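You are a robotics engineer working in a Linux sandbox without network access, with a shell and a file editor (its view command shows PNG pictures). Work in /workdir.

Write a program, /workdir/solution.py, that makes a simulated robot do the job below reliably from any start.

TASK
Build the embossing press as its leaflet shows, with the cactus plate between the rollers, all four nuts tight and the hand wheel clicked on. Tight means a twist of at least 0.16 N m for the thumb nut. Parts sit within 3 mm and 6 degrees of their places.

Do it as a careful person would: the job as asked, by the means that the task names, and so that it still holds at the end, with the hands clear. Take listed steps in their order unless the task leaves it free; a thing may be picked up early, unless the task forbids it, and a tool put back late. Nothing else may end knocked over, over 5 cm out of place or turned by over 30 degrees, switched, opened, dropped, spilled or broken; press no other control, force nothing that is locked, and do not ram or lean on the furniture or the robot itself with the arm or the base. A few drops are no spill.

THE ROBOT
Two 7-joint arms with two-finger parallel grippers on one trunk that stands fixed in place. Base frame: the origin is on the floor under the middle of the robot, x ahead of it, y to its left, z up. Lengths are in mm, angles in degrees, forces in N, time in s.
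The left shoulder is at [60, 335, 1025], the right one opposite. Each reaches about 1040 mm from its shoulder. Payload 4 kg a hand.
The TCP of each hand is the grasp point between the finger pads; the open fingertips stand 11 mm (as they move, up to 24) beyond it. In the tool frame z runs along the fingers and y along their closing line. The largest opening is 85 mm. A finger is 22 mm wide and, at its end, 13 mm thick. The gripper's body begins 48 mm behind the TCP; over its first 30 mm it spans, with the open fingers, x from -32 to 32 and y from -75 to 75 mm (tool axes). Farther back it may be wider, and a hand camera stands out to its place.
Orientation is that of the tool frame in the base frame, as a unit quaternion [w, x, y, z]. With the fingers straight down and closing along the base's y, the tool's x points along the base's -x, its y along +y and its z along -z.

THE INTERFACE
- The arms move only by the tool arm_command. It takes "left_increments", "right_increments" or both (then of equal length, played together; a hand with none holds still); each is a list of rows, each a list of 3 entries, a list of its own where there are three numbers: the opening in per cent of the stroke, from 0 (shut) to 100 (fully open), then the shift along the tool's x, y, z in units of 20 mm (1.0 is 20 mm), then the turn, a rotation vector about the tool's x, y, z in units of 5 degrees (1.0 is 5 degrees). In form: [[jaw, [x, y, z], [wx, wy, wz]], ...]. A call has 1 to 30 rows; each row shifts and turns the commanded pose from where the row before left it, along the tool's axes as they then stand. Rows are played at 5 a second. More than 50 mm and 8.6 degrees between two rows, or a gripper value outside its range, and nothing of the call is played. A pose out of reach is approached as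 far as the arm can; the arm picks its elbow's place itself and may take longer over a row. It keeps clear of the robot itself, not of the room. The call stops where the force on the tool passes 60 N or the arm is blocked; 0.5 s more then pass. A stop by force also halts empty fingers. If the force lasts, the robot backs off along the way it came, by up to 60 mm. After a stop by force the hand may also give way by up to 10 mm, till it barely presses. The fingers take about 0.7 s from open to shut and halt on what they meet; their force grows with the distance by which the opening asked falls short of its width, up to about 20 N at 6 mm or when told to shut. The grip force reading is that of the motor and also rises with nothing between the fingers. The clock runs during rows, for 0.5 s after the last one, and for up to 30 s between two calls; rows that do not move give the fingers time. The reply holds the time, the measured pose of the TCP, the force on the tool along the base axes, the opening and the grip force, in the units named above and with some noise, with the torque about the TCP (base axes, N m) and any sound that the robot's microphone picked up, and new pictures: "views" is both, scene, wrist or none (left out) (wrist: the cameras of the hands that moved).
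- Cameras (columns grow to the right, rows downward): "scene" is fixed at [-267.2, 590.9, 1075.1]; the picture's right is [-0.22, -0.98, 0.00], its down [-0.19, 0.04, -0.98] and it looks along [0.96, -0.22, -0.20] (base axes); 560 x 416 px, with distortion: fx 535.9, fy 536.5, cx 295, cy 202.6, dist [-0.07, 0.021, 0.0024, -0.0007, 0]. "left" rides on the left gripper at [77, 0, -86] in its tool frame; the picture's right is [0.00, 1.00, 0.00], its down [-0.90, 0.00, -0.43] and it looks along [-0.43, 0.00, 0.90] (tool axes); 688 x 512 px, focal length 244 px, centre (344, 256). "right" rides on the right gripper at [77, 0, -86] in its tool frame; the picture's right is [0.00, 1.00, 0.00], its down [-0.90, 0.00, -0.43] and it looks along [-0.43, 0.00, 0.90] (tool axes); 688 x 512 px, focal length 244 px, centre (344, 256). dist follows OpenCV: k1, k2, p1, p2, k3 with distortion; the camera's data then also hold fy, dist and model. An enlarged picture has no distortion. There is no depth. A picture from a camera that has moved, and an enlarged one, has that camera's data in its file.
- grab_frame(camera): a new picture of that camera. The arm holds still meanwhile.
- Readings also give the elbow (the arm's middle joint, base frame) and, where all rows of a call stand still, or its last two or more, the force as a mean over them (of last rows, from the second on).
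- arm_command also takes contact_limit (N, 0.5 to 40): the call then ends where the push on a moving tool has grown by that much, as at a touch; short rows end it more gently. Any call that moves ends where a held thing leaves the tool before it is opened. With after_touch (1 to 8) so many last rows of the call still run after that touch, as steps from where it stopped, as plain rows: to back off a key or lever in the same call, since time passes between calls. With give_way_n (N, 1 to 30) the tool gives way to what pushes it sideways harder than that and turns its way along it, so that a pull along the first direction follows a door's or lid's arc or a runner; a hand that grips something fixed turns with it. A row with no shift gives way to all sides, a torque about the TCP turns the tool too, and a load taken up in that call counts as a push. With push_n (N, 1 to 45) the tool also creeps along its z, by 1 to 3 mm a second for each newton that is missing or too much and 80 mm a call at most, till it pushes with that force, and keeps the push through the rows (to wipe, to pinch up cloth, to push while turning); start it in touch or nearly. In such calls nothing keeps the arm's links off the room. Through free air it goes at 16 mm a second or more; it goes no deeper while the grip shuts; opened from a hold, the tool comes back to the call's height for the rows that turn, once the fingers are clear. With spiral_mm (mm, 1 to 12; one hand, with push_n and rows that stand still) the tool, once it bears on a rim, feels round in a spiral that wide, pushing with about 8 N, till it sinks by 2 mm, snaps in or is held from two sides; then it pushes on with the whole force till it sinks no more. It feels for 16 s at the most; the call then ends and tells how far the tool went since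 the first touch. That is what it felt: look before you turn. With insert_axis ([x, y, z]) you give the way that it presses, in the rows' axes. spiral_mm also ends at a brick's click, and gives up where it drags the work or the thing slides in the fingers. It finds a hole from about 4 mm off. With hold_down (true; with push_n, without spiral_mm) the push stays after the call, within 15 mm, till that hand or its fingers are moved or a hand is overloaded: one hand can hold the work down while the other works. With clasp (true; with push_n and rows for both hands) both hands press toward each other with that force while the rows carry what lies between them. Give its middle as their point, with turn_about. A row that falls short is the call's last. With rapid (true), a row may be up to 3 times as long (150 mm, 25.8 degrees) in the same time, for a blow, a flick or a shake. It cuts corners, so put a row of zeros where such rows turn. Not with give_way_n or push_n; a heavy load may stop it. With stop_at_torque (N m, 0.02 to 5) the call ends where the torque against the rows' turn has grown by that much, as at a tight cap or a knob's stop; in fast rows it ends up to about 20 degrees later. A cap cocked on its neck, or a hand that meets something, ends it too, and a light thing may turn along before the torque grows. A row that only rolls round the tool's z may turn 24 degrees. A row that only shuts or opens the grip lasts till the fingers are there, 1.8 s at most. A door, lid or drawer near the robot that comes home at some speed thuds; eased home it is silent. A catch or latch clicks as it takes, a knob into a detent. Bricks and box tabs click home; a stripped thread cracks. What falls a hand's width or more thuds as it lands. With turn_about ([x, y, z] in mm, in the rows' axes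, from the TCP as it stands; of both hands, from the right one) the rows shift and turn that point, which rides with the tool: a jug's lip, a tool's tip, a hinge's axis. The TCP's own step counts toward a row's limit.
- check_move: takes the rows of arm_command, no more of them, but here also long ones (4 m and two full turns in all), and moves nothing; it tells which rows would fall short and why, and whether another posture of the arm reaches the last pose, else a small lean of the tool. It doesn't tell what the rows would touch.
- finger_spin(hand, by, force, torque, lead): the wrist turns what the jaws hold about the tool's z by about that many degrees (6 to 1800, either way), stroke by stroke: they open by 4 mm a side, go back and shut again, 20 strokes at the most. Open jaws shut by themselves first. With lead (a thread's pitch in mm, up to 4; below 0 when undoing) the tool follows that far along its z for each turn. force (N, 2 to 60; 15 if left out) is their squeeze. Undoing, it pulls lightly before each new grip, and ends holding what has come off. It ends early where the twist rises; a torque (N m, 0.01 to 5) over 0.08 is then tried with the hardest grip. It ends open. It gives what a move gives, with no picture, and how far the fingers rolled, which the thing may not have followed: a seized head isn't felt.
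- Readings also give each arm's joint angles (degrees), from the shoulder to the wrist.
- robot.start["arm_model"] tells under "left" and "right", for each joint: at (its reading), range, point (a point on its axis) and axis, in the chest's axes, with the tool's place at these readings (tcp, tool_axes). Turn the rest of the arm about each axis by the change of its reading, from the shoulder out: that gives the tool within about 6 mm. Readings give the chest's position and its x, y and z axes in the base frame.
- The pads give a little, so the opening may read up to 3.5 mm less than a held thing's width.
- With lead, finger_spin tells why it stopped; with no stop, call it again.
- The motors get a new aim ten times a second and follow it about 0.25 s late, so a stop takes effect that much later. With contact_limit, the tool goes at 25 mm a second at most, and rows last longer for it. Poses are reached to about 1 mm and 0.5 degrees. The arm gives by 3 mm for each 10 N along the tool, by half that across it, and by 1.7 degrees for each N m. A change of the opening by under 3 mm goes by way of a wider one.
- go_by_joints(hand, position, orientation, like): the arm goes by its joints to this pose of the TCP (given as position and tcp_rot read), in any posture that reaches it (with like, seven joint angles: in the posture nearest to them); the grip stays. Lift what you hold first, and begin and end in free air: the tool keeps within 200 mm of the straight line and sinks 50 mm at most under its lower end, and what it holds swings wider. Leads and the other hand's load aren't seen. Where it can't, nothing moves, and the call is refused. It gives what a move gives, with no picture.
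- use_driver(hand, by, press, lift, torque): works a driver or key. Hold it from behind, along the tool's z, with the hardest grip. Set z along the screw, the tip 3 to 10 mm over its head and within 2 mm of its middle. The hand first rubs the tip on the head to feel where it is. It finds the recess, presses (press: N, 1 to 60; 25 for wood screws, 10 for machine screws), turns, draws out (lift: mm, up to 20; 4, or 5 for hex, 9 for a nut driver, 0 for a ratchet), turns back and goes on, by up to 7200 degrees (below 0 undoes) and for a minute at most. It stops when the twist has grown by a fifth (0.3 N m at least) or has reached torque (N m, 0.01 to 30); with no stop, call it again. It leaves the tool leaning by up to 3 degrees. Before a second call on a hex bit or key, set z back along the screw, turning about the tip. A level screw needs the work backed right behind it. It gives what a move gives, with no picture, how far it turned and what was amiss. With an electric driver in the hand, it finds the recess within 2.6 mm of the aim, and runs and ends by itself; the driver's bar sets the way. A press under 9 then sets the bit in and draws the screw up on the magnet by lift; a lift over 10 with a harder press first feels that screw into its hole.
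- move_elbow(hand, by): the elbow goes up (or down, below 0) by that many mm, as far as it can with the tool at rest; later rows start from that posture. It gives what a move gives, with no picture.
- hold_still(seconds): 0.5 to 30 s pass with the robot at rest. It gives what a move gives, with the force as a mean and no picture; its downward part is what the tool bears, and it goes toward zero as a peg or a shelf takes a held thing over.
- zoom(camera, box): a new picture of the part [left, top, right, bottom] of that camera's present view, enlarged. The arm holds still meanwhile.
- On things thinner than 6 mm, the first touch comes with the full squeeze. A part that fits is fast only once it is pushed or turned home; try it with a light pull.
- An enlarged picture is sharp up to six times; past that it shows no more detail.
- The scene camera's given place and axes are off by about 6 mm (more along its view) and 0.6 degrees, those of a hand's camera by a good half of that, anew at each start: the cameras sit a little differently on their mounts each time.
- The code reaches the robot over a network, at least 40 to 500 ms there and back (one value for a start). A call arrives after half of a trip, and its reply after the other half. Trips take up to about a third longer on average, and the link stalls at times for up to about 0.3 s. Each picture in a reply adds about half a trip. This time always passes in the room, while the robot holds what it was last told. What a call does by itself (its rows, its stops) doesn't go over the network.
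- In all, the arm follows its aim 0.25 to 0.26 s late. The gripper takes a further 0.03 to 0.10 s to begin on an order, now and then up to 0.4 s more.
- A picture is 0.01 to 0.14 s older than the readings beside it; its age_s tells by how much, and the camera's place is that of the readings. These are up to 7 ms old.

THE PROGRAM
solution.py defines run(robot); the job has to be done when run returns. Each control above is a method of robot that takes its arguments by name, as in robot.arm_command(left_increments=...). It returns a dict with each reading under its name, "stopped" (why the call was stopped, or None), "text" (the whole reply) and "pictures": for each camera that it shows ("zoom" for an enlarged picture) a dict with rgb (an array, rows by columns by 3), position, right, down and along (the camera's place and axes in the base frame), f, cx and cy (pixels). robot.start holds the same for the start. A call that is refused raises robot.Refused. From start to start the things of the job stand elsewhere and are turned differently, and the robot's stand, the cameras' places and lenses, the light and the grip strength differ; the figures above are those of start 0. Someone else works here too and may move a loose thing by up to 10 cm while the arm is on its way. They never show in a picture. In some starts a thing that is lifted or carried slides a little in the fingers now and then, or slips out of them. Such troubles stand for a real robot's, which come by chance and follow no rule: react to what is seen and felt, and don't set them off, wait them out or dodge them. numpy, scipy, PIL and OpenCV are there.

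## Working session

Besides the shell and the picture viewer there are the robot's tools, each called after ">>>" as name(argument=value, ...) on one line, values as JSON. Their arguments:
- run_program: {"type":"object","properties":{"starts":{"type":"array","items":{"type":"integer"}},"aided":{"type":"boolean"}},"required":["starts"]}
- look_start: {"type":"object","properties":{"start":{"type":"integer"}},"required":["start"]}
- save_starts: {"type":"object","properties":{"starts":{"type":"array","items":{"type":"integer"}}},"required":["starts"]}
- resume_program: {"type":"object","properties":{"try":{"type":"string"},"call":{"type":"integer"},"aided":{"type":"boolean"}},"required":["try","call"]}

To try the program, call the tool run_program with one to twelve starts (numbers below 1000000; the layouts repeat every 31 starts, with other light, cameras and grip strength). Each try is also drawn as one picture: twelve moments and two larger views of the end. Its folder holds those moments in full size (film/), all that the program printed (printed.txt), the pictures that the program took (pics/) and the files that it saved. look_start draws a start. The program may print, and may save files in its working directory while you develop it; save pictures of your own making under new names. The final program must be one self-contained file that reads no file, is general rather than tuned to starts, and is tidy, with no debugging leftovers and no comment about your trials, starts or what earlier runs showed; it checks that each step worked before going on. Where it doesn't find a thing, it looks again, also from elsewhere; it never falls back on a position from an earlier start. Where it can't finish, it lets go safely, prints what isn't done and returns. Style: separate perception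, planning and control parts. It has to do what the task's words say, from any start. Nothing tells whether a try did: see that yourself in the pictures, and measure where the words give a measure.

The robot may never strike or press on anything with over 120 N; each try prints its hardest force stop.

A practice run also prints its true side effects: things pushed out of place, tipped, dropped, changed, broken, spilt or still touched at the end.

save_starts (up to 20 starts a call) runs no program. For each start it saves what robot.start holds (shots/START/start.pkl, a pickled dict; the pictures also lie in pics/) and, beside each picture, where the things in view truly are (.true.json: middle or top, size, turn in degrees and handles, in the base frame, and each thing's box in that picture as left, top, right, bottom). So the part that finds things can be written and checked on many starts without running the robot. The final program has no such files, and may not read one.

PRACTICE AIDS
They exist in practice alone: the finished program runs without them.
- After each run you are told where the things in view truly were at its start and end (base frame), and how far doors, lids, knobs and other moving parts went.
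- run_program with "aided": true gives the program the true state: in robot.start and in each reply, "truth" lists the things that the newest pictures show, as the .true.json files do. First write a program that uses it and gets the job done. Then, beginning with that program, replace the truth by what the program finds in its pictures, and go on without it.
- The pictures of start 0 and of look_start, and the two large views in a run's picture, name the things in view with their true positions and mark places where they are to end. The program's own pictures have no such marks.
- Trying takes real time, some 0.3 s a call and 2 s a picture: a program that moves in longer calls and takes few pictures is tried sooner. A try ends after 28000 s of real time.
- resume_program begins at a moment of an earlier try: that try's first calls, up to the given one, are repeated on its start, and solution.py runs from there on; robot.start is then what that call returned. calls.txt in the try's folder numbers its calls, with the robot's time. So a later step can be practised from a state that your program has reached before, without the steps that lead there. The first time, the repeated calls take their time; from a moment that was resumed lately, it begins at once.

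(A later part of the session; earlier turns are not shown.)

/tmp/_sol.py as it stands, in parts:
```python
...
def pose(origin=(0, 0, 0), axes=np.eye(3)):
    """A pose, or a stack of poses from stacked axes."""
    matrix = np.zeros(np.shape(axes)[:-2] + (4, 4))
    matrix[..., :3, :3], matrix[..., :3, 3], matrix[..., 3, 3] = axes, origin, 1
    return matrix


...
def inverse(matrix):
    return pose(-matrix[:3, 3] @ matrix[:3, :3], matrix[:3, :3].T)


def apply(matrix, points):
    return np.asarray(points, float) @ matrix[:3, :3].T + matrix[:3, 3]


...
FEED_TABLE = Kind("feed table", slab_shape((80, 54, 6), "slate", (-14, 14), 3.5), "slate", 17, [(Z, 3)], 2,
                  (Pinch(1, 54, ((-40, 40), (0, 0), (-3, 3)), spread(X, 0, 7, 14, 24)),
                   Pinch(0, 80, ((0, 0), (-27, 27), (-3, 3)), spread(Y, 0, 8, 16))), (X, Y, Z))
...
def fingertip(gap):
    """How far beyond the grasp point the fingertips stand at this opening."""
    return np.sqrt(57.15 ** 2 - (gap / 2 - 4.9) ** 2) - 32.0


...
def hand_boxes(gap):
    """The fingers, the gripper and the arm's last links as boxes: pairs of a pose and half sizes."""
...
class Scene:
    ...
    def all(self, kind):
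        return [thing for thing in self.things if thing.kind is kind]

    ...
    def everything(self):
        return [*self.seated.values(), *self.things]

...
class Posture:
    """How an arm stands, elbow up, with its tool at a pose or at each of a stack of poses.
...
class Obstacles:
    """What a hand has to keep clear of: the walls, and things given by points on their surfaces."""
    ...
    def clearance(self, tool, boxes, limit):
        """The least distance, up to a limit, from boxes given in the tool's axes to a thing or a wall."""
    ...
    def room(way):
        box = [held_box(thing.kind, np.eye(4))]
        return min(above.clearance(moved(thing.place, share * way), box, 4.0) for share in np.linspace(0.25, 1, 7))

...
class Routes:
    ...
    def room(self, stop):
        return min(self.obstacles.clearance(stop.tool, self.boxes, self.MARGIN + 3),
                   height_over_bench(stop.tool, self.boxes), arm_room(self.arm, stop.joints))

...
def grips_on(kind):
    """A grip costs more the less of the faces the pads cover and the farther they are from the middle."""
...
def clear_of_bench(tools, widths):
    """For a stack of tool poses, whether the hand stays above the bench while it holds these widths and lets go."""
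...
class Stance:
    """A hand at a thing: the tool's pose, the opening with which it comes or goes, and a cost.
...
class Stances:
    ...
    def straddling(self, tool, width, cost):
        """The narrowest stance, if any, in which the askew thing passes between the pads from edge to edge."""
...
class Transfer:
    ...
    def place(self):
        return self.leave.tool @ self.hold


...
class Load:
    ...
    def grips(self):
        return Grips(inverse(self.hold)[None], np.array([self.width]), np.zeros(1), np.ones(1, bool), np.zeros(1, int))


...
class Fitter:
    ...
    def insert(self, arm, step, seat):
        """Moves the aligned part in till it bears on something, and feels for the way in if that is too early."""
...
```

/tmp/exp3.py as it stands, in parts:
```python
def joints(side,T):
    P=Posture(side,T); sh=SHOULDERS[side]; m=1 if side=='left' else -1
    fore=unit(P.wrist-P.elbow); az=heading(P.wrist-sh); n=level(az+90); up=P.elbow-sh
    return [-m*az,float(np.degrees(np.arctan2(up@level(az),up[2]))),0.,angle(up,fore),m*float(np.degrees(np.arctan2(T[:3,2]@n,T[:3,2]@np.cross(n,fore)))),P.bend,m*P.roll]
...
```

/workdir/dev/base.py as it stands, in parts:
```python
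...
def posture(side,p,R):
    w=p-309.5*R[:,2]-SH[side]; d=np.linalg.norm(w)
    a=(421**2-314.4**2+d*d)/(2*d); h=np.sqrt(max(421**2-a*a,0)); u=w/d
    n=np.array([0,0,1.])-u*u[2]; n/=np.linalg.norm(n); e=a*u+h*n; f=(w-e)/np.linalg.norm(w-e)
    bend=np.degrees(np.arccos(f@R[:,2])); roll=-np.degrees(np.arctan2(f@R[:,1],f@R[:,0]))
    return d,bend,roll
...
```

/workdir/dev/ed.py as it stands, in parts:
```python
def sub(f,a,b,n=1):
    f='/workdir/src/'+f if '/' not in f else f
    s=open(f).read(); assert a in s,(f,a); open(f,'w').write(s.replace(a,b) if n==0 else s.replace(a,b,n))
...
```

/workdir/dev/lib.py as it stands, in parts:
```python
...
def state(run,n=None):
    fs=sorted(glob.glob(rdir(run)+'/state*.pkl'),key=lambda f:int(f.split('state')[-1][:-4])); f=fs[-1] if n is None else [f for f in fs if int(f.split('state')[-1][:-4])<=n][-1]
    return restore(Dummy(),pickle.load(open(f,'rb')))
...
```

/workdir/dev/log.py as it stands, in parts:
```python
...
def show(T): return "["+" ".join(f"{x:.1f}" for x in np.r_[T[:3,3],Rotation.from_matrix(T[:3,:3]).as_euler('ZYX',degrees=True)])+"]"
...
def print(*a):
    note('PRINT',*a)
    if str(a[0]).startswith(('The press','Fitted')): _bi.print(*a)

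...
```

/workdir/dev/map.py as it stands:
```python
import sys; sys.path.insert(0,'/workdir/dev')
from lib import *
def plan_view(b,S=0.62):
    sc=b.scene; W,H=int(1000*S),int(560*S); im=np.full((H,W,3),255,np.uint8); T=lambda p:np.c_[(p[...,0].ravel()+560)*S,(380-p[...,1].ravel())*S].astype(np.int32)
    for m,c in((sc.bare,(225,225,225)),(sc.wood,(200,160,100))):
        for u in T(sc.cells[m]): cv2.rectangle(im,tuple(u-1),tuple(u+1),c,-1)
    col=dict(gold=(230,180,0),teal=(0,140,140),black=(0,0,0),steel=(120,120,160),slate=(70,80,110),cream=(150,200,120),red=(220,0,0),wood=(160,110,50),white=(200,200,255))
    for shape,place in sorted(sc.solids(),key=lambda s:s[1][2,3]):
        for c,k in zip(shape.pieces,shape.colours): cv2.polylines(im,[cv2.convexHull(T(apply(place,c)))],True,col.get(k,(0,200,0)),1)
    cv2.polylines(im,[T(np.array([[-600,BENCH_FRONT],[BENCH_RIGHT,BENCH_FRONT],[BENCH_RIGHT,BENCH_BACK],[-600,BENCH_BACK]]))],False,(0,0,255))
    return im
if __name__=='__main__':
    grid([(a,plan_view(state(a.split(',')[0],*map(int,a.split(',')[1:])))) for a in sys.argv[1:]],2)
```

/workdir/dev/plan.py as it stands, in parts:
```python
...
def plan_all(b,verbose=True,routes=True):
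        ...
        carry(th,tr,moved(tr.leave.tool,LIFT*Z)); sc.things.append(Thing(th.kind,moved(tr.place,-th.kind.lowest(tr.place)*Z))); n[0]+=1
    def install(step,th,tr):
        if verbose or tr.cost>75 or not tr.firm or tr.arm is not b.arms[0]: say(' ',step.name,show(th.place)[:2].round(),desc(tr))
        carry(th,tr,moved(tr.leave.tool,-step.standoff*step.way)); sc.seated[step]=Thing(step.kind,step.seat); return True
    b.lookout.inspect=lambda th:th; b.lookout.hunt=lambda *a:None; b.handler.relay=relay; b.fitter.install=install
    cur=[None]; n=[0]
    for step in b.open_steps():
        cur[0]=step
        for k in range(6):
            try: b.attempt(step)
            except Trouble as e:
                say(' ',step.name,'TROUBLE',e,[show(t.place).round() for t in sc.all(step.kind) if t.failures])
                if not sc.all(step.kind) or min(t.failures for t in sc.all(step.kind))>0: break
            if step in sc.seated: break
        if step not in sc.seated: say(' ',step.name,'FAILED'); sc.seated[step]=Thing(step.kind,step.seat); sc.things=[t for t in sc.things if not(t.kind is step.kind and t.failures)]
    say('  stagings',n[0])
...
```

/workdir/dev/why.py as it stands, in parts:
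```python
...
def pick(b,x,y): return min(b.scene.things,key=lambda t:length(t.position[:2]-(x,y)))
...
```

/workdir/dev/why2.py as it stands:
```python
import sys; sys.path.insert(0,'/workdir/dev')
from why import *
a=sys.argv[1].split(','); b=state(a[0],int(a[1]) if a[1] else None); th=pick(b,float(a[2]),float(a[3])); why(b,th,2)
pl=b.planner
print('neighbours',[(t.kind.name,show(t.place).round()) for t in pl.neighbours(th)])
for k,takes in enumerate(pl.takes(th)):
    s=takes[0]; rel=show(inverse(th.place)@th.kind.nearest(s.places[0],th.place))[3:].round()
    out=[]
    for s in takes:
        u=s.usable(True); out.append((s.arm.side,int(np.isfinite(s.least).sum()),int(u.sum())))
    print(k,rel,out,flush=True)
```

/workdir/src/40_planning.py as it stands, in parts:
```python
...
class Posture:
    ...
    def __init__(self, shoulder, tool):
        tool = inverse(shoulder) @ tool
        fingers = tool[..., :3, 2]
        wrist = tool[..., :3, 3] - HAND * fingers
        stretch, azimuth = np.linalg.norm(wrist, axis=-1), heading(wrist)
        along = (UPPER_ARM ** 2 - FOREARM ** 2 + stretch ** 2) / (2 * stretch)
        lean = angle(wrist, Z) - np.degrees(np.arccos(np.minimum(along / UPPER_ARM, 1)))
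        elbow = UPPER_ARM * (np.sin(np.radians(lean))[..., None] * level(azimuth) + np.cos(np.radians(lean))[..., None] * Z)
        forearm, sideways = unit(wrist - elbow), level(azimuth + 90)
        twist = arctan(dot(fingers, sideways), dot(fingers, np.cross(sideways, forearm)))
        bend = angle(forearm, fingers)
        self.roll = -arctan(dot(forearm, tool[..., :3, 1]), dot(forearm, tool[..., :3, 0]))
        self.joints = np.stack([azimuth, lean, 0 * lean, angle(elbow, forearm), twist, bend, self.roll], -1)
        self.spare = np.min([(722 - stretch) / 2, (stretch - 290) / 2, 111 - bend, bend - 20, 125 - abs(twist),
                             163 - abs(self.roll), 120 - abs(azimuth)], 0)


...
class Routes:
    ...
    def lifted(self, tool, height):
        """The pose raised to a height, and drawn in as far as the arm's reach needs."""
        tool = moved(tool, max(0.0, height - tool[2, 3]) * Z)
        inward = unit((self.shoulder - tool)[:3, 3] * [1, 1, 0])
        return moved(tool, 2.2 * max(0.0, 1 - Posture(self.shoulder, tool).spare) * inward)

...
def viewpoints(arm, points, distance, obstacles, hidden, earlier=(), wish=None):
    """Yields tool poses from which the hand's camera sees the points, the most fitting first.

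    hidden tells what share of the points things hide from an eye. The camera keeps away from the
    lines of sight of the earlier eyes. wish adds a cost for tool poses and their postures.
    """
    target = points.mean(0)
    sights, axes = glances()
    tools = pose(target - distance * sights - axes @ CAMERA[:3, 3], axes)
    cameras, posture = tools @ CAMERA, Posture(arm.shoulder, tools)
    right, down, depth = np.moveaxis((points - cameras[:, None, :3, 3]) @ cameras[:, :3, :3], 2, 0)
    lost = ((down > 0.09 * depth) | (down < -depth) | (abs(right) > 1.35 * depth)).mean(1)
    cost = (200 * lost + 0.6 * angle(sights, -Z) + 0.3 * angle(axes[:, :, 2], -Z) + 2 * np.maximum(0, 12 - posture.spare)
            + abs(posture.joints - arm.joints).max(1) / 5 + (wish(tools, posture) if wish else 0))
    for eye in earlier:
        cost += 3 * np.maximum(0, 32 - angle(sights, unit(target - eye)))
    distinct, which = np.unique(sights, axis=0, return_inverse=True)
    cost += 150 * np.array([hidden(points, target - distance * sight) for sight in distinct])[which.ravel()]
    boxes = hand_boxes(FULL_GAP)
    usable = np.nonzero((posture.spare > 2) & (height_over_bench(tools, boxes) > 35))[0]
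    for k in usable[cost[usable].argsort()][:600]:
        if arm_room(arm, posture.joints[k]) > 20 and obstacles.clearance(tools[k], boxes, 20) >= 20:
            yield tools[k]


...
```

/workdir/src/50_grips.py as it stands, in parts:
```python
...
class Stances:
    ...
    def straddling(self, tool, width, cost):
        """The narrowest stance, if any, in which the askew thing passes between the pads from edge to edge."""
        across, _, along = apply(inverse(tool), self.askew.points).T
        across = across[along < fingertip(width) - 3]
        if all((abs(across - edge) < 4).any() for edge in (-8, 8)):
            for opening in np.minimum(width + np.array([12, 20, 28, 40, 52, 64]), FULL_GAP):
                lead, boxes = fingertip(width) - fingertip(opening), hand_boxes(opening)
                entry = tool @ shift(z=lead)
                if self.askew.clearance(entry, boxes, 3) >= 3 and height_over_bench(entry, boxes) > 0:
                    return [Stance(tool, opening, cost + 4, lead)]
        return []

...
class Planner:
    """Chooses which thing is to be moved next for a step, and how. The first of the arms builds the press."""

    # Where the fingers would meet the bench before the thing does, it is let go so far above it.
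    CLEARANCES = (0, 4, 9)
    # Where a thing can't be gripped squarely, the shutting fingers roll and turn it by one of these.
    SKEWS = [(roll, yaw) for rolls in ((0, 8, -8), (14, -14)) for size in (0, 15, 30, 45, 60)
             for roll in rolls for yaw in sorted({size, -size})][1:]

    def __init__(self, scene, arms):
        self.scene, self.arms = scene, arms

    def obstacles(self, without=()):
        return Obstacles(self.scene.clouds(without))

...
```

View /workdir/view/a.png

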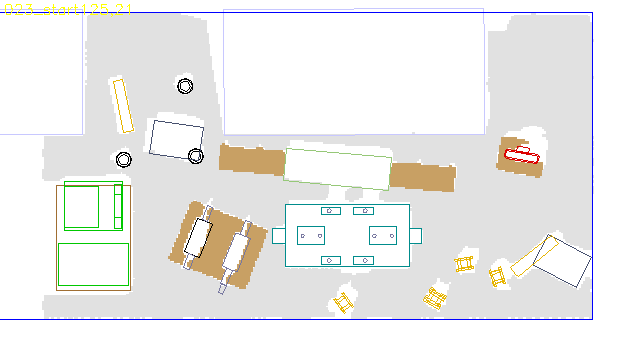

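```bash
cd /workdir && export OMP_NUM_THREADS=1 OPENBLAS_NUM_THREADS=1 && cat dev/ed.py && python3 - <<'E'
import sys; sys.path.insert(0,'dev')
from ed import *
sub(R,'''        """The narrowest stance, if any, in which the askew thing passes between the pads from edge to edge."""
        across, _, along = apply(inverse(tool), self.askew.points).T
        across = across[along < fingertip(width) - 3]
        if all((abs(across - edge) < 4).any() for edge in (-8, 8)):
''','''        """The narrowest stance, if any, in which the askew thing passes between the pads.

        The more of their width bears on it, the better they turn it.
        """
        across, _, along = apply(inverse(tool), self.askew.points).T
        across = across[(along < fingertip(width) - 2) & (abs(across) < 11)]
        if len(across) and np.ptp(across) > 7:
''')
sub(R,'return [Stance(tool, opening, cost + 4, lead)]','return [Stance(tool, opening, cost + 26 - np.ptp(across), lead)]')
sub(R,'for size in (0, 15, 30, 45, 60)','for size in (0, 15, 30, 45)')
sub('dev/plan.py','for k in range(6):','for k in range(8):')
sub('dev/plan.py','min(t.failures for t in sc.all(step.kind))>0: break','min(t.failures for t in sc.all(step.kind))>=len(sc.all(step.kind)): break')
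E
(python3 dev/why2.py 023_start119,21,-280,280 | grep -v "0), ('left', [0-9]*, 0)" > /tmp/a.txt; python3 dev/why2.py 022_start110,,-299,284 >> /tmp/a.txt) & (python3 dev/why2.py 022_start113,,-317,299 > /tmp/b.txt); wait; cat /tmp/a.txt /tmp/b.txt
```

```text
def sub(f,a,b,n=1):
    f='/workdir/src/'+f if '/' not in f else f
    s=open(f).read(); assert a in s,(f,a); open(f,'w').write(s.replace(a,b) if n==0 else s.replace(a,b,n))
def span(f,a,b,new):
    f='/workdir/src/'+f
    s=open(f).read(); i=s.index(a); j=len(s) if b is None else s.index(b,i); open(f,'w').write(s[:i]+new+s[j:])
G,M,V,S,P,R,A,L,J='00_geometry.py 10_models.py 20_view.py 30_scene.py 40_planning.py 50_grips.py 60_arm.py 65_lookout.py 70_job.py'.split()
cap bar [-279.89  279.87    4.97  -57.73   -0.09   -0.01] lift [ 0.  0. 30.]
  right {16.0: (8, 0), 10.0: (0, 0)} 1.2
    16 [-258.  245.   26.  122.  -45. -180.] 53 -5.3 {'leaflet': -5.3}
    16 [-258.  244.   27.  122.  -45. -180.] 54 -5.3 {'leaflet': -5.3}
  left {16.0: (15, 0), 10.0: (0, 0)} 0.0
    16 [-256.  241.   25.  122.  -52. -180.] 54 -10.8 {'leaflet': -10.8}
    16 [-261.  250.   25.  122.  -52. -180.] 54 -6.6 {'leaflet': -6.6}
neighbours []
1 [0. 0. 8.] [('right', 0, 0), ('left', 24, 14)]
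3 [-15.  -0.  -0.] [('right', 13, 11), ('left', 131, 80)]
5 [-15.  -0.   8.] [('right', 0, 0), ('left', 64, 16)]
9 [-30.  -0.  -0.] [('right', 0, 0), ('left', 134, 80)]
11 [-30.  -0.   8.] [('right', 0, 0), ('left', 59, 4)]
15 [-45.  -0.  -0.] [('right', 0, 0), ('left', 56, 40)]
21 [-0.  0. 14.] [('right', 0, 0), ('left', 2, 2)]
feed table [-299.    283.51    3.02  -41.52    0.07    0.05] lift [ 0.  0. 30.]
  right {80.0: (0, 0), 54.0: (0, 0)} 0.9
  left {80.0: (0, 0), 54.0: (0, 0)} 0.0
neighbours []
0 [0. 0. 0.] [('right', 0, 0), ('left', 0, 0)]
1 [-15.  -0.   0.] [('right', 0, 0), ('left', 0, 0)]
2 [15.  0. -0.] [('right', 0, 0), ('left', 8, 0)]
3 [-30.  -0.   0.] [('right', 0, 0), ('left', 6, 0)]
4 [30.  0. -0.] [('right', 0, 0), ('left', 5, 0)]
5 [-45.  -0.   0.] [('right', 0, 0), ('left', 12, 0)]
6 [45.  0. -0.] [('right', 0, 0), ('left', 8, 0)]
cap bar [-317.28  298.64    4.9  -157.59   -0.01   -0.12] lift [ 0.  0. 30.]
  right {16.0: (0, 0), 10.0: (0, 0)} 1.2
  left {16.0: (0, 0), 10.0: (0, 0)} 0.0
neighbours []
0 [0. 0. 0.] [('right', 0, 0), ('left', 0, 0)]
1 [0. 0. 8.] [('right', 0, 0), ('left', 0, 0)]
2 [ 0.  0. -8.] [('right', 0, 0), ('left', 0, 0)]
3 [-15.   0.  -0.] [('right', 0, 0), ('left', 0, 0)]
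4 [15. -0. -0.] [('right', 0, 0), ('left', 17, 0)]
5 [-15.   0.   8.] [('right', 0, 0), ('left', 0, 0)]
6 [15. -0.  8.] [('right', 0, 0), ('left', 0, 0)]
7 [-15.   0.  -8.] [('right', 0, 0), ('left', 0, 0)]
8 [15. -0. -8.] [('right', 0, 0), ('left', 24, 0)]
9 [-30.   0.  -0.] [('right', 0, 0), ('left', 0, 0)]
10 [30. -0. -0.] [('right', 0, 0), ('left', 125, 0)]
11 [-30.   0.   8.] [('right', 0, 0), ('left', 0, 0)]
12 [30. -0.  8.] [('right', 0, 0), ('left', 12, 0)]
13 [-30.   0.  -8.] [('right', 0, 0), ('left', 0, 0)]
14 [30. -0. -8.] [('right', 0, 0), ('left', 44, 4)]
15 [-45.   0.  -0.] [('right', 0, 0), ('left', 0, 0)]
16 [45. -0. -0.] [('right', 0, 0), ('left', 130, 66)]
17 [-45.   0.   8.] [('right', 0, 0), ('left', 0, 0)]
18 [45. -0.  8.] [('right', 0, 0), ('left', 54, 0)]
19 [-45.   0.  -8.] [('right', 0, 0), ('left', 0, 0)]
20 [45. -0. -8.] [('right', 0, 0), ('left', 43, 0)]
21 [ 0.  0. 14.] [('right', 0, 0), ('left', 0, 0)]
22 [  0.   0. -14.] [('right', 0, 0), ('left', 0, 0)]
23 [-15.   0.  14.] [('right', 0, 0), ('left', 0, 0)]
24 [15. -0. 14.] [('right', 0, 0), ('left', 0, 0)]
25 [-15.   0. -14.] [('right', 0, 0), ('left', 0, 0)]
26 [ 15.  -0. -14.] [('right', 0, 0), ('left', 2, 0)]
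27 [-30.   0.  14.] [('right', 0, 0), ('left', 0, 0)]
28 [30. -0. 14.] [('right', 0, 0), ('left', 0, 0)]
29 [-30.   0. -14.] [('right', 0, 0), ('left', 0, 0)]
30 [ 30.  -0. -14.] [('right', 0, 0), ('left', 6, 0)]
31 [-45.   0.  14.] [('right', 0, 0), ('left', 0, 0)]
32 [45. -0. 14.] [('right', 0, 0), ('left', 0, 0)]
33 [-45.   0. -14.] [('right', 0, 0), ('left', 0, 0)]
34 [ 45.  -0. -14.] [('right', 0, 0), ('left', 2, 0)]
```

```bash
cd /workdir && export OMP_NUM_THREADS=1 OPENBLAS_NUM_THREADS=1 && grep -h "STAGING\|TRANSFER\|STEP\|PRINT" runs/022_start110/log.txt | cut -c1-260 | tail -24; cat > /tmp/d3.py <<'E'
import sys; sys.path.insert(0,'/workdir/dev')
from why import *
b=state('022_start110'); pl=b.planner; th=pick(b,-299,284)
for a in b.arms: print(a.side,show(a.shoulder))
named=[(t.kind.name,t.cloud) for t in b.scene.everything() if t is not th]
g=grips_on(FEED_TABLE); a=b.arms[1]
T=(th.place@FEED_TABLE.symmetries)[:,None]@g.tools[None]; T=T.reshape(-1,4,4); W=np.tile(g.widths,4)
ok=clear_of_bench(T,W)&(-T[:,2,2]>.42); sp=Posture(a.shoulder,T).spare; sp2=Posture(a.shoulder,pose(T[:,:3,3]+30*Z,T[:,:3,:3])).spare
for k in np.argsort(-np.where(ok,np.minimum(sp,sp2),-999))[:8]: print(W[k],show(T[k]).round(),sp[k].round(1),sp2[k].round(1),Posture(a.shoulder,T[k]).joints.round())
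for k,takes in enumerate(pl.takes(th)):
    s=takes[1]
    for g in np.argsort(s.least+s.grips.costs)[:3]:
        if np.isinf(s.least[g]): break
        tool=s.places[s.costs[g].argmin()]@s.grips.tools[g]; w=s.grips.widths[g]
        across,_,along=apply(inverse(tool),s.askew.points).T
        st=s.straddling(tool,w,0)
        print(k,w,show(tool).round(),s.grips.tools[g][:3,3].round(1),'across',[ (lambda a:(int(a.min()),int(a.max())) if len(a) else None)(across[along<fingertip(w)-d]) for d in (2,)],[(x.opening,round(x.lead,1),round(s.room(x,w,5),1)) for x in st],
          {n:round(c,1) for n,pts in named if (c:=Obstacles([pts]).clearance(tool,hand_boxes(min(w+20,85)),3))<1})
E
python3 /tmp/d3.py; python3 dev/map.py 022_start110 022_start113
```

```text
STEP survey 21
right [ 233.21 -575.5   285.     89.79    0.      0.  ]
left [-436.78 -573.06  285.     89.79    0.      0.  ]
80 [-315.  265.   18.   48.  -30. -180.] -0.1 -0.4 [ -1.  81.   0.  22. -23.  56.  49.]
80 [-315.  265.   18. -132.   30.  180.] -0.1 -0.4 [  -1.   81.    0.   22.  -23.   56. -131.]
80 [-310.  271.   18. -132.   30.  180.] -3.1 -3.5 [  -2.   83.    0.   16.  -22.   59. -133.]
80 [-310.  271.   18.   48.  -30. -180.] -3.1 -3.5 [ -2.  83.   0.  16. -22.  59.  47.]
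80 [-305.  277.   18.   48.  -30. -180.] -6.2 -6.6 [ -2.  87.   0.   6. -21.  64.  45.]
80 [-305.  277.   18. -132.   30.  180.] -6.2 -6.6 [  -2.   87.    0.    6.  -21.   64. -135.]
80 [-299.  283.   18. -132.   30.  180.] -9.3 -9.7 [  -2.   90.    0.    0.  -20.   67. -137.]
80 [-299.  283.   18.   48.  -30. -180.] -9.3 -9.7 [ -2.  90.   0.   0. -20.  67.  43.]
2 80 [-306.  269.   18.   63.  -30. -180.] [  0.  -16.6 -14.8] across [(-26, -4)] [] {}
2 80 [-303.  276.   18.   63.  -30. -180.] [  0.   -8.6 -14.8] across [(-33, -4)] [] {}
2 80 [-306.  269.   18. -117.   30.  180.] [  0.  -16.6 -14.8] across [(4, 26)] [] {}
3 54 [-287.  249.   24.  109.  -30.  180.] [-36.4   0.  -21.4] across [(-22, -4)] [] {'leaflet': -8.8}
3 54 [-291.  258.   24.  109.  -30.  180.] [-26.4   0.  -21.4] across [(-31, -4)] [] {'leaflet': -5.3}
3 54 [-293.  265.   24.  109.  -30.  180.] [-19.4   0.  -21.4] across [(-37, -4)] [] {'leaflet': -4.9}
4 80 [-301.  275.   18.   78.  -30. -180.] [  0.   -8.6 -14.8] across [(-39, -4)] [] {}
4 80 [-299.  283.   18.   78.  -30. -180.] [  0.   -0.6 -14.8] across [(-46, -4)] [] {}
4 80 [-302.  267.   18.   78.  -30. -180.] [  0.  -16.6 -14.8] across [(-32, -4)] [] {}
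5 54 [-298.  271.   24.   94.  -30.  180.] [-12.4   0.  -21.4] across [(-42, -4)] [] {}
5 54 [-299.  278.   24.   94.  -30.  180.] [ -5.4   0.  -21.4] across [(-48, -4)] [] {}
5 54 [-298.  264.   24.   94.  -30.  180.] [-19.4   0.  -21.4] across [(-36, -4)] [] {}
6 80 [-298.  275.   18.   93.  -30. -180.] [  0.   -8.6 -14.8] across [(-42, -4)] [] {}
6 80 [-298.  267.   18.   93.  -30. -180.] [  0.  -16.6 -14.8] across [(-35, -4)] [] {}
6 80 [-299.  283.   18.   93.  -30. -180.] [  0.   -0.6 -14.8] across [(-49, -4)] [] {}
```

View /workdir/view/a.png

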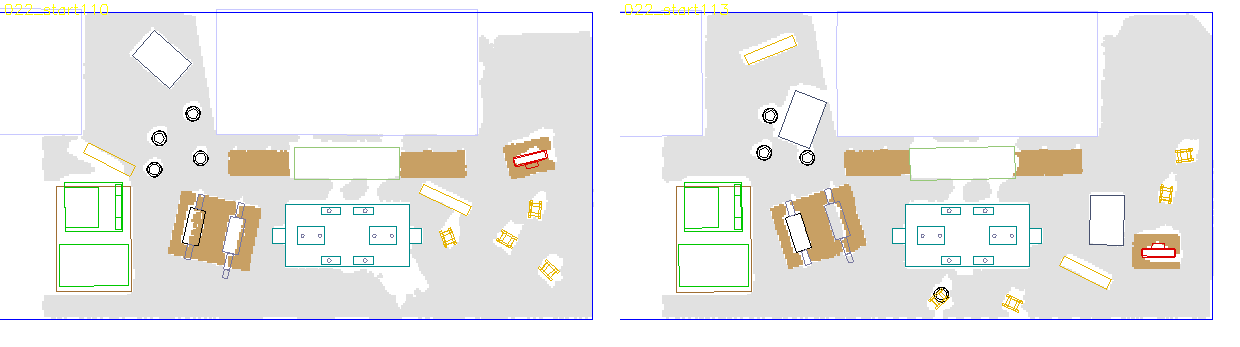

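```bash
cd /workdir && export OMP_NUM_THREADS=1 OPENBLAS_NUM_THREADS=1 && cat src/60_arm.py && python3 - <<'E'
import pickle,glob
d=pickle.load(open('shots/0/start.pkl','rb')); 
for j in d['arm_model']['left']['joints'] if 'joints' in d['arm_model']['left'] else d['arm_model']['left']: print(j)
out=[]
for r in sorted(glob.glob('runs/02[123]_start*')):
    for f in glob.glob(r+'/call*.pkl'):
        n,kw,d=pickle.load(open(f,'rb'))
        for s in('left','right'):
            if s+'_joint angles' in d and abs(d[s+'_joint angles'][3])<27: out.append((abs(d[s+'_joint angles'][3]),s,n,f,d.get('stopped')))
for o in sorted(out)[:15]: print(o)
E
```

```text
# ======================================================================================
# Control: one arm
# ======================================================================================

SHOULDERS = {"left": (60, 335, 1025), "right": (60, -335, 1025)}
JOINT_SIGNS = {"left": np.array([-1, 1, 1, 1, 1, 1, 1]), "right": np.array([1, 1, -1, 1, -1, 1, -1])}


class Trouble(Exception):
    """A step didn't go as planned."""


def camera_pose(picture):
    axes = np.array([picture[name] for name in ("right", "down", "along")]).T
    return pose(picture["position"], Rotation.from_matrix(axes).as_matrix())


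class Arm:
    """Moves one arm, keeps track of where its tool is, and takes its pictures.

    base is the robot's pose, aim where the tool was told to be, and measured where it reads to be.
    While the hand is in among things, way_out is the pose to which it can go straight back. beside
    holds points on the rest of the robot, misses the poses at which a grip failed, and sounds what
    has been heard.
    """

    def __init__(self, robot, side):
        self.robot, self.side = robot, side
        self.outward = np.sign(SHOULDERS[side][1])
        self.base = shift(z=-BENCH_HEIGHT)
        self.opening, self.load, self.way_out = FULL_GAP, None, None
        self.calibrated = self.parked = False
        self.beside, self.misses, self.sounds = None, [], ""
        self.read(robot.start)
        self.aim = self.measured
        self.mount = inverse(self.measured) @ self.base @ camera_pose(robot.start["pictures"][side])

    @property
    def shoulder(self):
        return self.base @ pose(SHOULDERS[self.side])

    @property
    def boxes(self):
        return hand_boxes(round(self.gap)) + ([held_box(self.load.kind, self.load.hold)] if self.load else [])

    @property
    def holding(self):
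        return self.load is not None and -4.5 < self.gap - self.load.width < 2.5

    def distance(self, point):
        """How far a point is from the shoulder, seen from above."""
        return length(self.shoulder[:2, 3] - point[:2])

    def rebase(self, press):
        """Goes over to the axes of the press, which has been found at this pose."""
        self.base, self.aim, self.measured = (inverse(press) @ matrix for matrix in (self.base, self.aim, self.measured))

    def read(self, reply):
        w, x, y, z = reply[self.side + "_tcp_rot"]
        self.measured = self.base @ pose(reply[self.side + "_position"], Rotation.from_quat([x, y, z, w]).as_matrix())
        self.gap = reply[self.side + "_finger_gap"]
        self.force = self.base[:3, :3] @ reply[self.side + "_force"]
        self.joints = JOINT_SIGNS[self.side] * reply[self.side + "_joint angles"]
        self.text = reply["text"]
        self.stopped = reply["stopped"] or ""
        self.sounds += str(reply.get("heard", ""))

    def arrive(self, reply, goal):
        """Takes in the reply to a move; tells whether the goal was reached without a stop."""
        self.read(reply)
        self.parked = False
        reached = not self.stopped and not any(words in self.text for words in ("out of reach", "measured one"))
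        self.aim = goal if reached and difference(goal, self.measured)[0] < 6 else self.measured
        return reached

    def play(self, poses, **options):
        """Runs straight from pose to pose; tells whether the last one was reached without a stop."""
        steps = [inverse(a) @ b for a, b in itertools.pairwise([self.aim, *poses])]
        rows = [[100 * self.opening / FULL_GAP, (step[:3, 3] / 20).tolist(), (rotation_vector(step) / 5).tolist()]
                for step in steps]
        for first in range(0, len(rows), 30):
            reply = self.robot.arm_command(**{self.side + "_increments": rows[first:first + 30]}, **options)
            if not self.arrive(reply, poses[first:first + 30][-1]):
                return False
        return True

    def move(self, goal, stride=15.0, **options):
        return self.play(interpolate(self.aim, goal, stride), **options)

    def feel_in(self, direction, spiral):
        """Bears on along a direction, feeling round for the way in."""
        self.play([self.aim] * 3, push_n=10, insert_axis=(direction @ self.aim[:3, :3]).tolist(), spiral_mm=spiral)
        self.aim = self.measured

    def spin(self, **options):
        """Turns what is between the fingers, stroke by stroke; gives how far they rolled."""
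        reply = self.robot.finger_spin(hand=self.side, **options)
        self.read(reply)
        self.aim, self.opening = self.measured, self.gap
        return abs(reply.get("fingers rolled", 0))

    def set_fingers(self, opening):
        self.opening = float(np.clip(opening, 0, FULL_GAP))
        self.play([self.aim] * 2)

    def shut_at_depth(self, width):
        """Shuts the fingers to a width step by step, drawing the hand back so that their tips keep their depth."""
        for gap in np.linspace(self.opening, width, int((self.opening - width) / 7) + 2)[1:]:
            drawn_back = self.aim @ shift(z=fingertip(self.opening) - fingertip(gap))
            self.opening = float(gap)
            self.play([drawn_back] * 2)

    def go_by_joints(self, goal, halvings=3):
        """Swings the joints evenly to a pose, ending with the elbow up; tells whether the robot would.

        A swing that it refuses as a whole is tried in two halves.
        """
        target, joints = inverse(self.base) @ goal, Posture(self.shoulder, goal).joints
        x, y, z, w = Rotation.from_matrix(target[:3, :3]).as_quat().tolist()
        try:
            reply = self.robot.go_by_joints(hand=self.side, position=target[:3, 3].tolist(), orientation=[w, x, y, z],
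                                            like=(JOINT_SIGNS[self.side] * joints).tolist())
        except self.robot.Refused:
            note("refused", halvings, show(goal))
            halfway = links(self.shoulder, (self.joints + joints) / 2)[2]
            return halvings > 0 and all(self.go_by_joints(stop, halvings - 1) for stop in (halfway, goal))
        if not self.arrive(reply, goal):
            raise Trouble(f"the {self.side} arm was stopped on its way")
        return True

    def travel(self, goal, obstacles):
        """Goes to a pose by a clear way; tells whether there was one."""
        stops = Routes(self, goal, obstacles).first()
        note("route", *[show(stop) for stop in stops or ()])
        return bool(stops) and all(self.go_by_joints(stop) for stop in stops)

    def view(self, picture):
        return View(picture, between(self.aim, self.measured, 0.25) @ self.mount, self.mount, self.gap)

    def zoom(self, points):
        """An enlarged picture that takes in the points, as far as the camera sees them."""
        lens = self.robot.start["pictures"][self.side]
        size = np.array(lens["rgb"].shape[1::-1])
        local = apply(inverse(self.aim @ self.mount), points)
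        pixels = np.clip(local[:, :2] / np.maximum(local[:, 2:], 1) * lens["f"] + size / 2, 0, size)
        low, high = pixels.min(0), pixels.max(0)
        half = size * np.clip(((high - low) / size).max(), 1 / 6, 1) / 2
        centre = np.clip((low + high) / 2, half, size - half)
        box = [int(round(value)) for value in (*(centre - half), *(centre + half))]
        return self.view(self.robot.zoom(camera=self.side, box=box)["pictures"]["zoom"])Traceback (most recent call last):
  File "<stdin>", line 3, in <module>
KeyError: 'arm_model'
```

```bash
cd /workdir && export OMP_NUM_THREADS=1 OPENBLAS_NUM_THREADS=1 && python3 - <<'E'
import pickle,glob
out=[]
d=pickle.load(open(sorted(glob.glob('runs/023_start115/call*.pkl'))[0],'rb')); print(d[0],list(d[2]))
print(str(d[2].get('arm_model'))[:1500])
for r in sorted(glob.glob('runs/02[123]_start*')):
    for f in glob.glob(r+'/call*.pkl'):
        n,kw,d=pickle.load(open(f,'rb'))
        for s in('left','right'):
            if s+'_joint angles' in d and abs(d[s+'_joint angles'][3])<27: out.append((abs(d[s+'_joint angles'][3]),s,n,f,d.get('stopped')))
for o in sorted(out)[:15]: print(o)
E
cat dev/log.py; cat dev/build.py; cat dev/resume.py; ls dev
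```

```text
start ['stopped', 'text', 't', 'left_position', 'left_tcp_rot', 'left_force', 'left_torque', 'left_finger_gap', 'left_gripper_force', 'left_joint angles', 'left_elbow', 'right_position', 'right_tcp_rot', 'right_force', 'right_torque', 'right_finger_gap', 'right_gripper_force', 'right_joint angles', 'right_elbow', 'chest position', 'chest axes', 'pictures', 'arm_model']
{'left': {'at': [4.39, 19.41, 37.77, 81.68, -11.79, 82.87, -146.8], 'range': [[-175.0, 175.0], [-126.0, 126.0], [-175.0, 175.0], [2.0, 145.0], [-175.0, 175.0], [-117.0, 117.0], [-175.0, 175.0]], 'point': [[60.0, 330.0, -128.4], [60.4, 335.4, 0.0], [130.6, 336.4, 198.4], [203.6, 325.7, 395.5], [379.9, 433.8, 368.5], [467.9, 491.3, 355.4], [468.0, 491.3, 188.0]], 'axis': [[0.0, 0.0, -1.0], [0.0765, 0.9971, 0.0], [0.3314, -0.0254, 0.9431], [-0.5155, 0.8324, 0.2036], [0.8299, 0.5441, -0.1235], [-0.5482, 0.8363, 0.0008], [0.0001, 0.001, -1.0]], 'slides': [False, False, False, False, False, False, False], 'tcp': [468.0, 491.5, 45.9], 'tool_axes': [[-1.0, -0.0007, -0.0001], [-0.0008, 1.0, 0.001], [0.0001, 0.001, -1.0]]}, 'right': {'at': [48.26, 22.59, -0.19, 66.65, 0.05, 90.72, 131.56], 'range': [[-175.0, 175.0], [-126.0, 126.0], [-175.0, 175.0], [2.0, 145.0], [-175.0, 175.0], [-117.0, 117.0], [-175.0, 175.0]], 'point': [[60.0, -330.0, -128.4], [64.0, -333.6, 0.0], [122.6, -277.5, 194.2], [171.6, -213.0, 388.5], [305.2, -52.8, 391.2], [375.3, 26.5, 392.6], [375.2, 26.8, 225.2]], 'axis': [[0.0, 0.0, 1.0], [-0.7461, 0.6658, 0.0], [-0.2558, -0.2867, -0.9233], [-0.7481, 0.6635, 0.0013], [-0.6635, -0.7481, -0.0132], [-0.7481, 0.6636, 0.0003], [-0.0001, -0.0006, 1.0]], 'slides': [False, False, False, False, False, False, False], 'tcp': [375.2, 26.8, 83.1], 'tool_axes': [[-1.0, 0.0002, -0.0001], [0.0002, 1.0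, 0.0006], [0.0001, 0.0006, -1.0]]}}
(22.6, 'right', 'go_by_joints', 'runs/023_start123/call339.pkl', None)
(22.9, 'left', 'go_by_joints', 'runs/021_start96/call094.pkl', None)
(23.4, 'left', 'go_by_joints', 'runs/021_start103/call121.pkl', None)
(23.8, 'left', 'go_by_joints', 'runs/021_start95/call212.pkl', None)
(23.8, 'left', 'go_by_joints', 'runs/023_start116/call130.pkl', None)
(23.8, 'right', 'arm_command', 'runs/023_start123/call341.pkl', None)
(23.8, 'right', 'arm_command', 'runs/023_start123/call345.pkl', None)
(23.8, 'right', 'go_by_joints', 'runs/023_start119/call271.pkl', None)
(24.0, 'right', 'go_by_joints', 'runs/021_start95/call289.pkl', None)
(24.0, 'right', 'go_by_joints', 'runs/023_start126/call305.pkl', None)
(24.1, 'left', 'go_by_joints', 'runs/021_start99/call173.pkl', None)
(24.1, 'left', 'go_by_joints', 'runs/023_start126/call222.pkl', None)
(24.1, 'left', 'go_by_joints', 'runs/023_start127/call096.pkl', None)
(24.1, 'right', 'go_by_joints', 'runs/021_start95/call288.pkl', None)
(24.2, 'left', 'go_by_joints', 'runs/023_start123/call447.pkl', None)


import pickle as _pk, time as _tm, traceback as _tb, builtins as _bi, sys as _sys
class _Log:
    def __init__(s,robot):
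        s._r=robot; s.start=robot.start; s.Refused=robot.Refused; s._n=0
        _pk.dump(('start',{},robot.start),open('call000.pkl','wb'))
    def __getattr__(s,name):
        def f(**kw):
            if _tm.process_time()>900: raise TimeoutError('dev cpu limit')
            t=_tm.time(); d=getattr(s._r,name)(**kw); s._n+=1
            k={a:(b if 'increments' not in a else len(b)) for a,b in kw.items()}
            side=kw.get('hand') or next((a.split('_')[0] for a in kw if 'increments' in a),None)
            extra=[l for l in d['text'].split('\n') if not l.startswith(('left_','right_','t:','chest','joints allow')) and 'joints allow' not in l]
            rd=f"{d[side+'_position']} F{d[side+'_force']} T{d[side+'_torque']} gap {d[side+'_finger_gap']} j7 {d[side+'_joint angles'][6]} j6 {d[side+'_joint angles'][5]}" if side and side+'_position' in d else ''
            if name=='zoom': extra=[]; k={}
            if name=='go_by_joints': k={'hand':side}
            note(f'#{s._n} {name} {k} t={d.get("t")} r{_tm.time()-t:.1f} c{_tm.process_time():.0f} {rd} {" | ".join(extra)}')
            q=dict(d)
            if name=='zoom': q['pictures']={}
            if q.get('pictures'): q['pictures']={c:dict(p,rgb=cv2.imencode('.jpg',p['rgb'],[1,98,cv2.IMWRITE_JPEG_SAMPLING_FACTOR,0x111111])[1]) for c,p in q['pictures'].items()}
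            _pk.dump((name,kw,q),open(f'call{s._n:03d}.pkl','wb'))
            return d
        return f
_f=None
def note(*a):
    global _f
    if _f is None: _f=open('log.txt','w')
    with np.printoptions(precision=2,suppress=True,linewidth=200): _bi.print(*a,file=_f,flush=True)
def show(T): return "["+" ".join(f"{x:.1f}" for x in np.r_[T[:3,3],Rotation.from_matrix(T[:3,:3]).as_euler('ZYX',degrees=True)])+"]"
_zoom=Arm.zoom; _scenes=[]; _init=Scene.__init__
def _i(s): _init(s); _scenes.append(s)
Scene.__init__=_i
_vi=View.__init__
def _v(s,picture,*a): _vi(s,picture,*a); s._p=picture
View.__init__=_v
def _z(s,points):
    v=_zoom(s,points); p=dict(v._p,rgb=cv2.imencode('.jpg',v._p['rgb'],[1,98,cv2.IMWRITE_JPEG_SAMPLING_FACTOR,0x111111])[1])
    _pk.dump((p,v.pose,v.mount,v.gap,[(t.kind.name,t.place) for t in _scenes[-1].everything()]),open(f'view{s.robot._n:03d}.pkl','wb')); return v
Arm.zoom=_z
_run=run
def run(robot):
    t=_tm.time()
    import signal
    def _late(*a): raise TimeoutError('dev limit')
    try: signal.signal(signal.SIGALRM,_late); signal.alarm(4300)
    except Exception as e: note('no alarm',e)
    try: _run(_Log(robot))
    except Exception:
        note(_tb.format_exc()); _bi.print(_tb.format_exc()[-150:])
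    note('real',_tm.time()-t,'cpu',_tm.process_time())
def print(*a):
    note('PRINT',*a)
    if str(a[0]).startswith(('The press','Fitted')): _bi.print(*a)

def _state(b):
    sc=b.scene; T=lambda ts:[(t.kind.name,t.place,t.score,t.pixel,t.failures) for t in ts]
    return dict(things=T(sc.things),seated=[s.name for s in sc.seated],bare=sc.bare,wood=sc.wood,start=b.lookout.robot.start,
        arms=[{k:v for k,v in vars(a).items() if k not in('robot','load')} for a in b.arms],loads=[a.load and (a.load.kind.name,a.load.hold,a.load.width,a.load.opening) for a in b.arms])
def dump(b):
    n=b.lookout.robot._n; st=_state(b); st['start']={k:v for k,v in st['start'].items() if k!='truth'}
    st['start']['pictures']={c:dict(p,rgb=np.zeros(p['rgb'].shape[:2]+(0,),np.uint8)) for c,p in st['start']['pictures'].items()}
    _pk.dump(st,open(f'state{n:03d}.pkl','wb')); return n
def restore(robot,st):
    robot.start=st['start']; b=Builder(robot); K={k.name:k for k in PARTS+[LEAFLET,BOARD]}
    b.arms.sort(key=lambda a:a.side!=st['arms'][0]['side'])
    for a,d in zip(b.arms,st['arms']): vars(a).update(d)
    sc=b.scene; sc.things=[Thing(K[n],*x) for n,*x in st['things']]; sc.bare,sc.wood=st['bare'],st['wood']
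    sc.seated={s:Thing(s.kind,s.seat) for k,s in enumerate(STEPS) if s.name in st['seated'] or k<len(st['seated']) and not isinstance(st['seated'][0],str)} if 'loads' in st else {s:Thing(s.kind,s.seat) for s in STEPS[:len(st['seated'])]}
    for a,l in zip(b.arms,st.get('loads',())): a.load=l and Load(K[l[0]],*l[1:])
    return b
_restore=restore
def restore(robot,st):
    b=_restore(robot,st)
    for arm,other in itertools.permutations(b.arms): arm.beside=rest_of_robot(other); arm.sounds=''; arm.misses=getattr(arm,'misses',[])
    return b
import glob,sys,re
src=''.join(open(f).read() for f in sorted(glob.glob('/workdir/src/*.py')))
if sys.argv[1:]==['final']:
    src=''.join(l for l in src.splitlines(True) if not l.lstrip().startswith('note('))
else:
    for f in sys.argv[1:]: src+='\n\n'+open(f).read()
    src+=open('/workdir/dev/log.py').read()
open('/workdir/solution.py','w').write(src); compile(src,'solution.py','exec'); print(len(src.splitlines()),'lines')
import sys,glob,os,pickle,base64,zlib
d=sorted(glob.glob(f'/workdir/runs/{sys.argv[1]}' if '_' in sys.argv[1] else f'/workdir/runs/*_start{sys.argv[1]}'))[-1]; n=int(sys.argv[2])
blob=base64.b64encode(zlib.compress(open(f'{d}/state{n:03d}.pkl','rb').read())).decode()
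open('/tmp/resume_extra.py','w').write(f'''
def run(robot):
    import base64,zlib
    robot._n={n}
    b=restore(robot,_pk.loads(zlib.decompress(base64.b64decode("{blob}")))); b.work(); b.stand_down(); b.report()
''')
os.system('python3 /workdir/dev/build.py /tmp/resume_extra.py'); print(os.path.basename(d),n)
base.py
build.py
cal12.pkl
drops.py
ed.py
evalplan.py
evalscene.py
frames.pkl
grips.py
l.sh
lib.py
log.py
map.py
meas.py
plan.py
refused.py
resume.py
s.py
sheet.py
v.py
why.py
why2.py
zs.py
```

```bash
cd /workdir && export OMP_NUM_THREADS=1 OPENBLAS_NUM_THREADS=1 && python3 - <<'E'
import sys; sys.path.insert(0,'dev')
from ed import *
sub(P,'(722 - stretch) / 2,','(729 - stretch) / 2.6,')
sub(P,'2.2 * max(0.0, 1 - Posture','2.8 * max(0.0, 2 - Posture')
sub(P,'(posture.spare > 2) &','(posture.spare > 3) &')
E
python3 dev/plan.py 022_start110 023_start119,21 > /tmp/a.txt 2>&1 & python3 dev/plan.py 022_start113 023_start125,21 > /tmp/b.txt 2>&1; wait; cut -c1-230 /tmp/a.txt /tmp/b.txt
```

```text
== 022_start110
  right feed table STAGE feed table [-299.  284.  -42.] skew 0 left w80 grip [  0.  -16.6 -14.8] tilt 30 30 open 5 5 cost 122 firm False to [ 209.  -69.    3.  120.    0. -180.] 14s
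  left feed table TROUBLE no feed table can be found [] 15s
  left feed table FAILED 15s
  front cap bar STAGE cap bar [-383.  123.  -27.] skew 8 right w16 grip [-53.2   0.  -14.5] tilt 54 60 open 12 16 cost 138 firm True to [209. -69.   9.  30.   0. 180.] 36s
  NO ROUTE carry [163. -96.  54.  30. -60. 180.] 44s
  stagings 6 116s
== 023_start119,21
  right feed table STAGE feed table [ 332.  138. -103.] skew 30 right w54 grip [ -5.6   0.  -21. ] tilt 15 15 open 31 16 cost 70 firm False to [ 170.  -63.    3.  -90.    0. -180.] 14s
  left feed table STAGE feed table [-289.  119.  -98.] skew 0 left w54 grip [ -1.7   0.  -21. ] tilt 12 22 open 16 16 cost 73 firm False to [170. -63.   3.  30.   0. 180.] 18s
  front cap bar STAGE cap bar [-280.  280.  -58.] skew 8 left w16 grip [-18.9   0.  -24.6] tilt 38 38 open 12 16 cost 137 firm False to [170. -63.   5.  60.   0. 180.] 34s
  stagings 7 98s
== 022_start113
  front cap bar STAGE cap bar [-317.  299. -158.] skew 31 left w16 grip [ -5.5   0.  -26.9] tilt 31 30 open 28 16 cost 130 firm False to [-151.  -75.    5.  120.    0. -180.] 51s
  stagings 6 103s
== 023_start125,21
  lower back block STAGE bearing block [242. -66. -73.] skew 0 left w28 grip [  0.  -14.9 -19.4] tilt 38 53 open 16 9 cost 126 firm True to [197. -96.  10.  -0.  -0. -90.] 3s
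  lower back block STAGE bearing block [197. -96.  -0.] skew 0 right w28 grip [ 0.  22.5 17.3] tilt 37 53 open 16 9 cost 96 firm True to [215.  36.  16. 120.   0.   0.] 12s
  right feed table STAGE cap bar [ 302.  -33. -141.] skew 0 right w16 grip [  0.    0.  -21.1] tilt 15 0 open 16 16 cost 11 firm True to [215.  36.   5.  90.   0. 180.] 23s
  right feed table STAGE feed table [-275.  153.   -8.] skew 30 right w54 grip [ -6.2   0.  -17.2] tilt 38 38 open 28 16 cost 75 firm True to [281.  42.   7.  30.   0. 180.] 57s
  cactus plate STAGE cactus plate [-16. 107.  -5.] skew 0 right w52 grip [-52.3   0.   21.4] tilt 15 15 open 16 16 cost 100 firm False to [281.  42.   3.  90.   0.   0.] 64s
  cactus plate STAGE hand wheel [282. 128. -11.] skew 0 right w55 grip [  0.   -5.  -13.5] tilt 0 0 open 16 16 cost 2 firm True to [-121.  -87.   28.  180.    0.  180.] 66s
  front cap bar STAGE cap bar [-361.  209.  -78.] skew 0 left w16 grip [-23.5   0.  -23.4] tilt 30 30 open 16 16 cost 99 firm True to [215.  36.   5.  30.   0. 180.] 83s
  thumb nut 2 STAGE thumb nut [-360.  122.  180.] skew 0 left w24 grip [ 0.   4.  26.7] tilt 0 0 open 16 16 cost 58 firm False to [  80.  -96.    7. -150.    0.    0.] 114s
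  thumb nut 4 TROUBLE no thumb nut can be found [] 128s
  thumb nut 4 FAILED 128s
  stagings 10 135s
```

```bash
cd /workdir && python3 dev/build.py
```

```text
2682 lines
```

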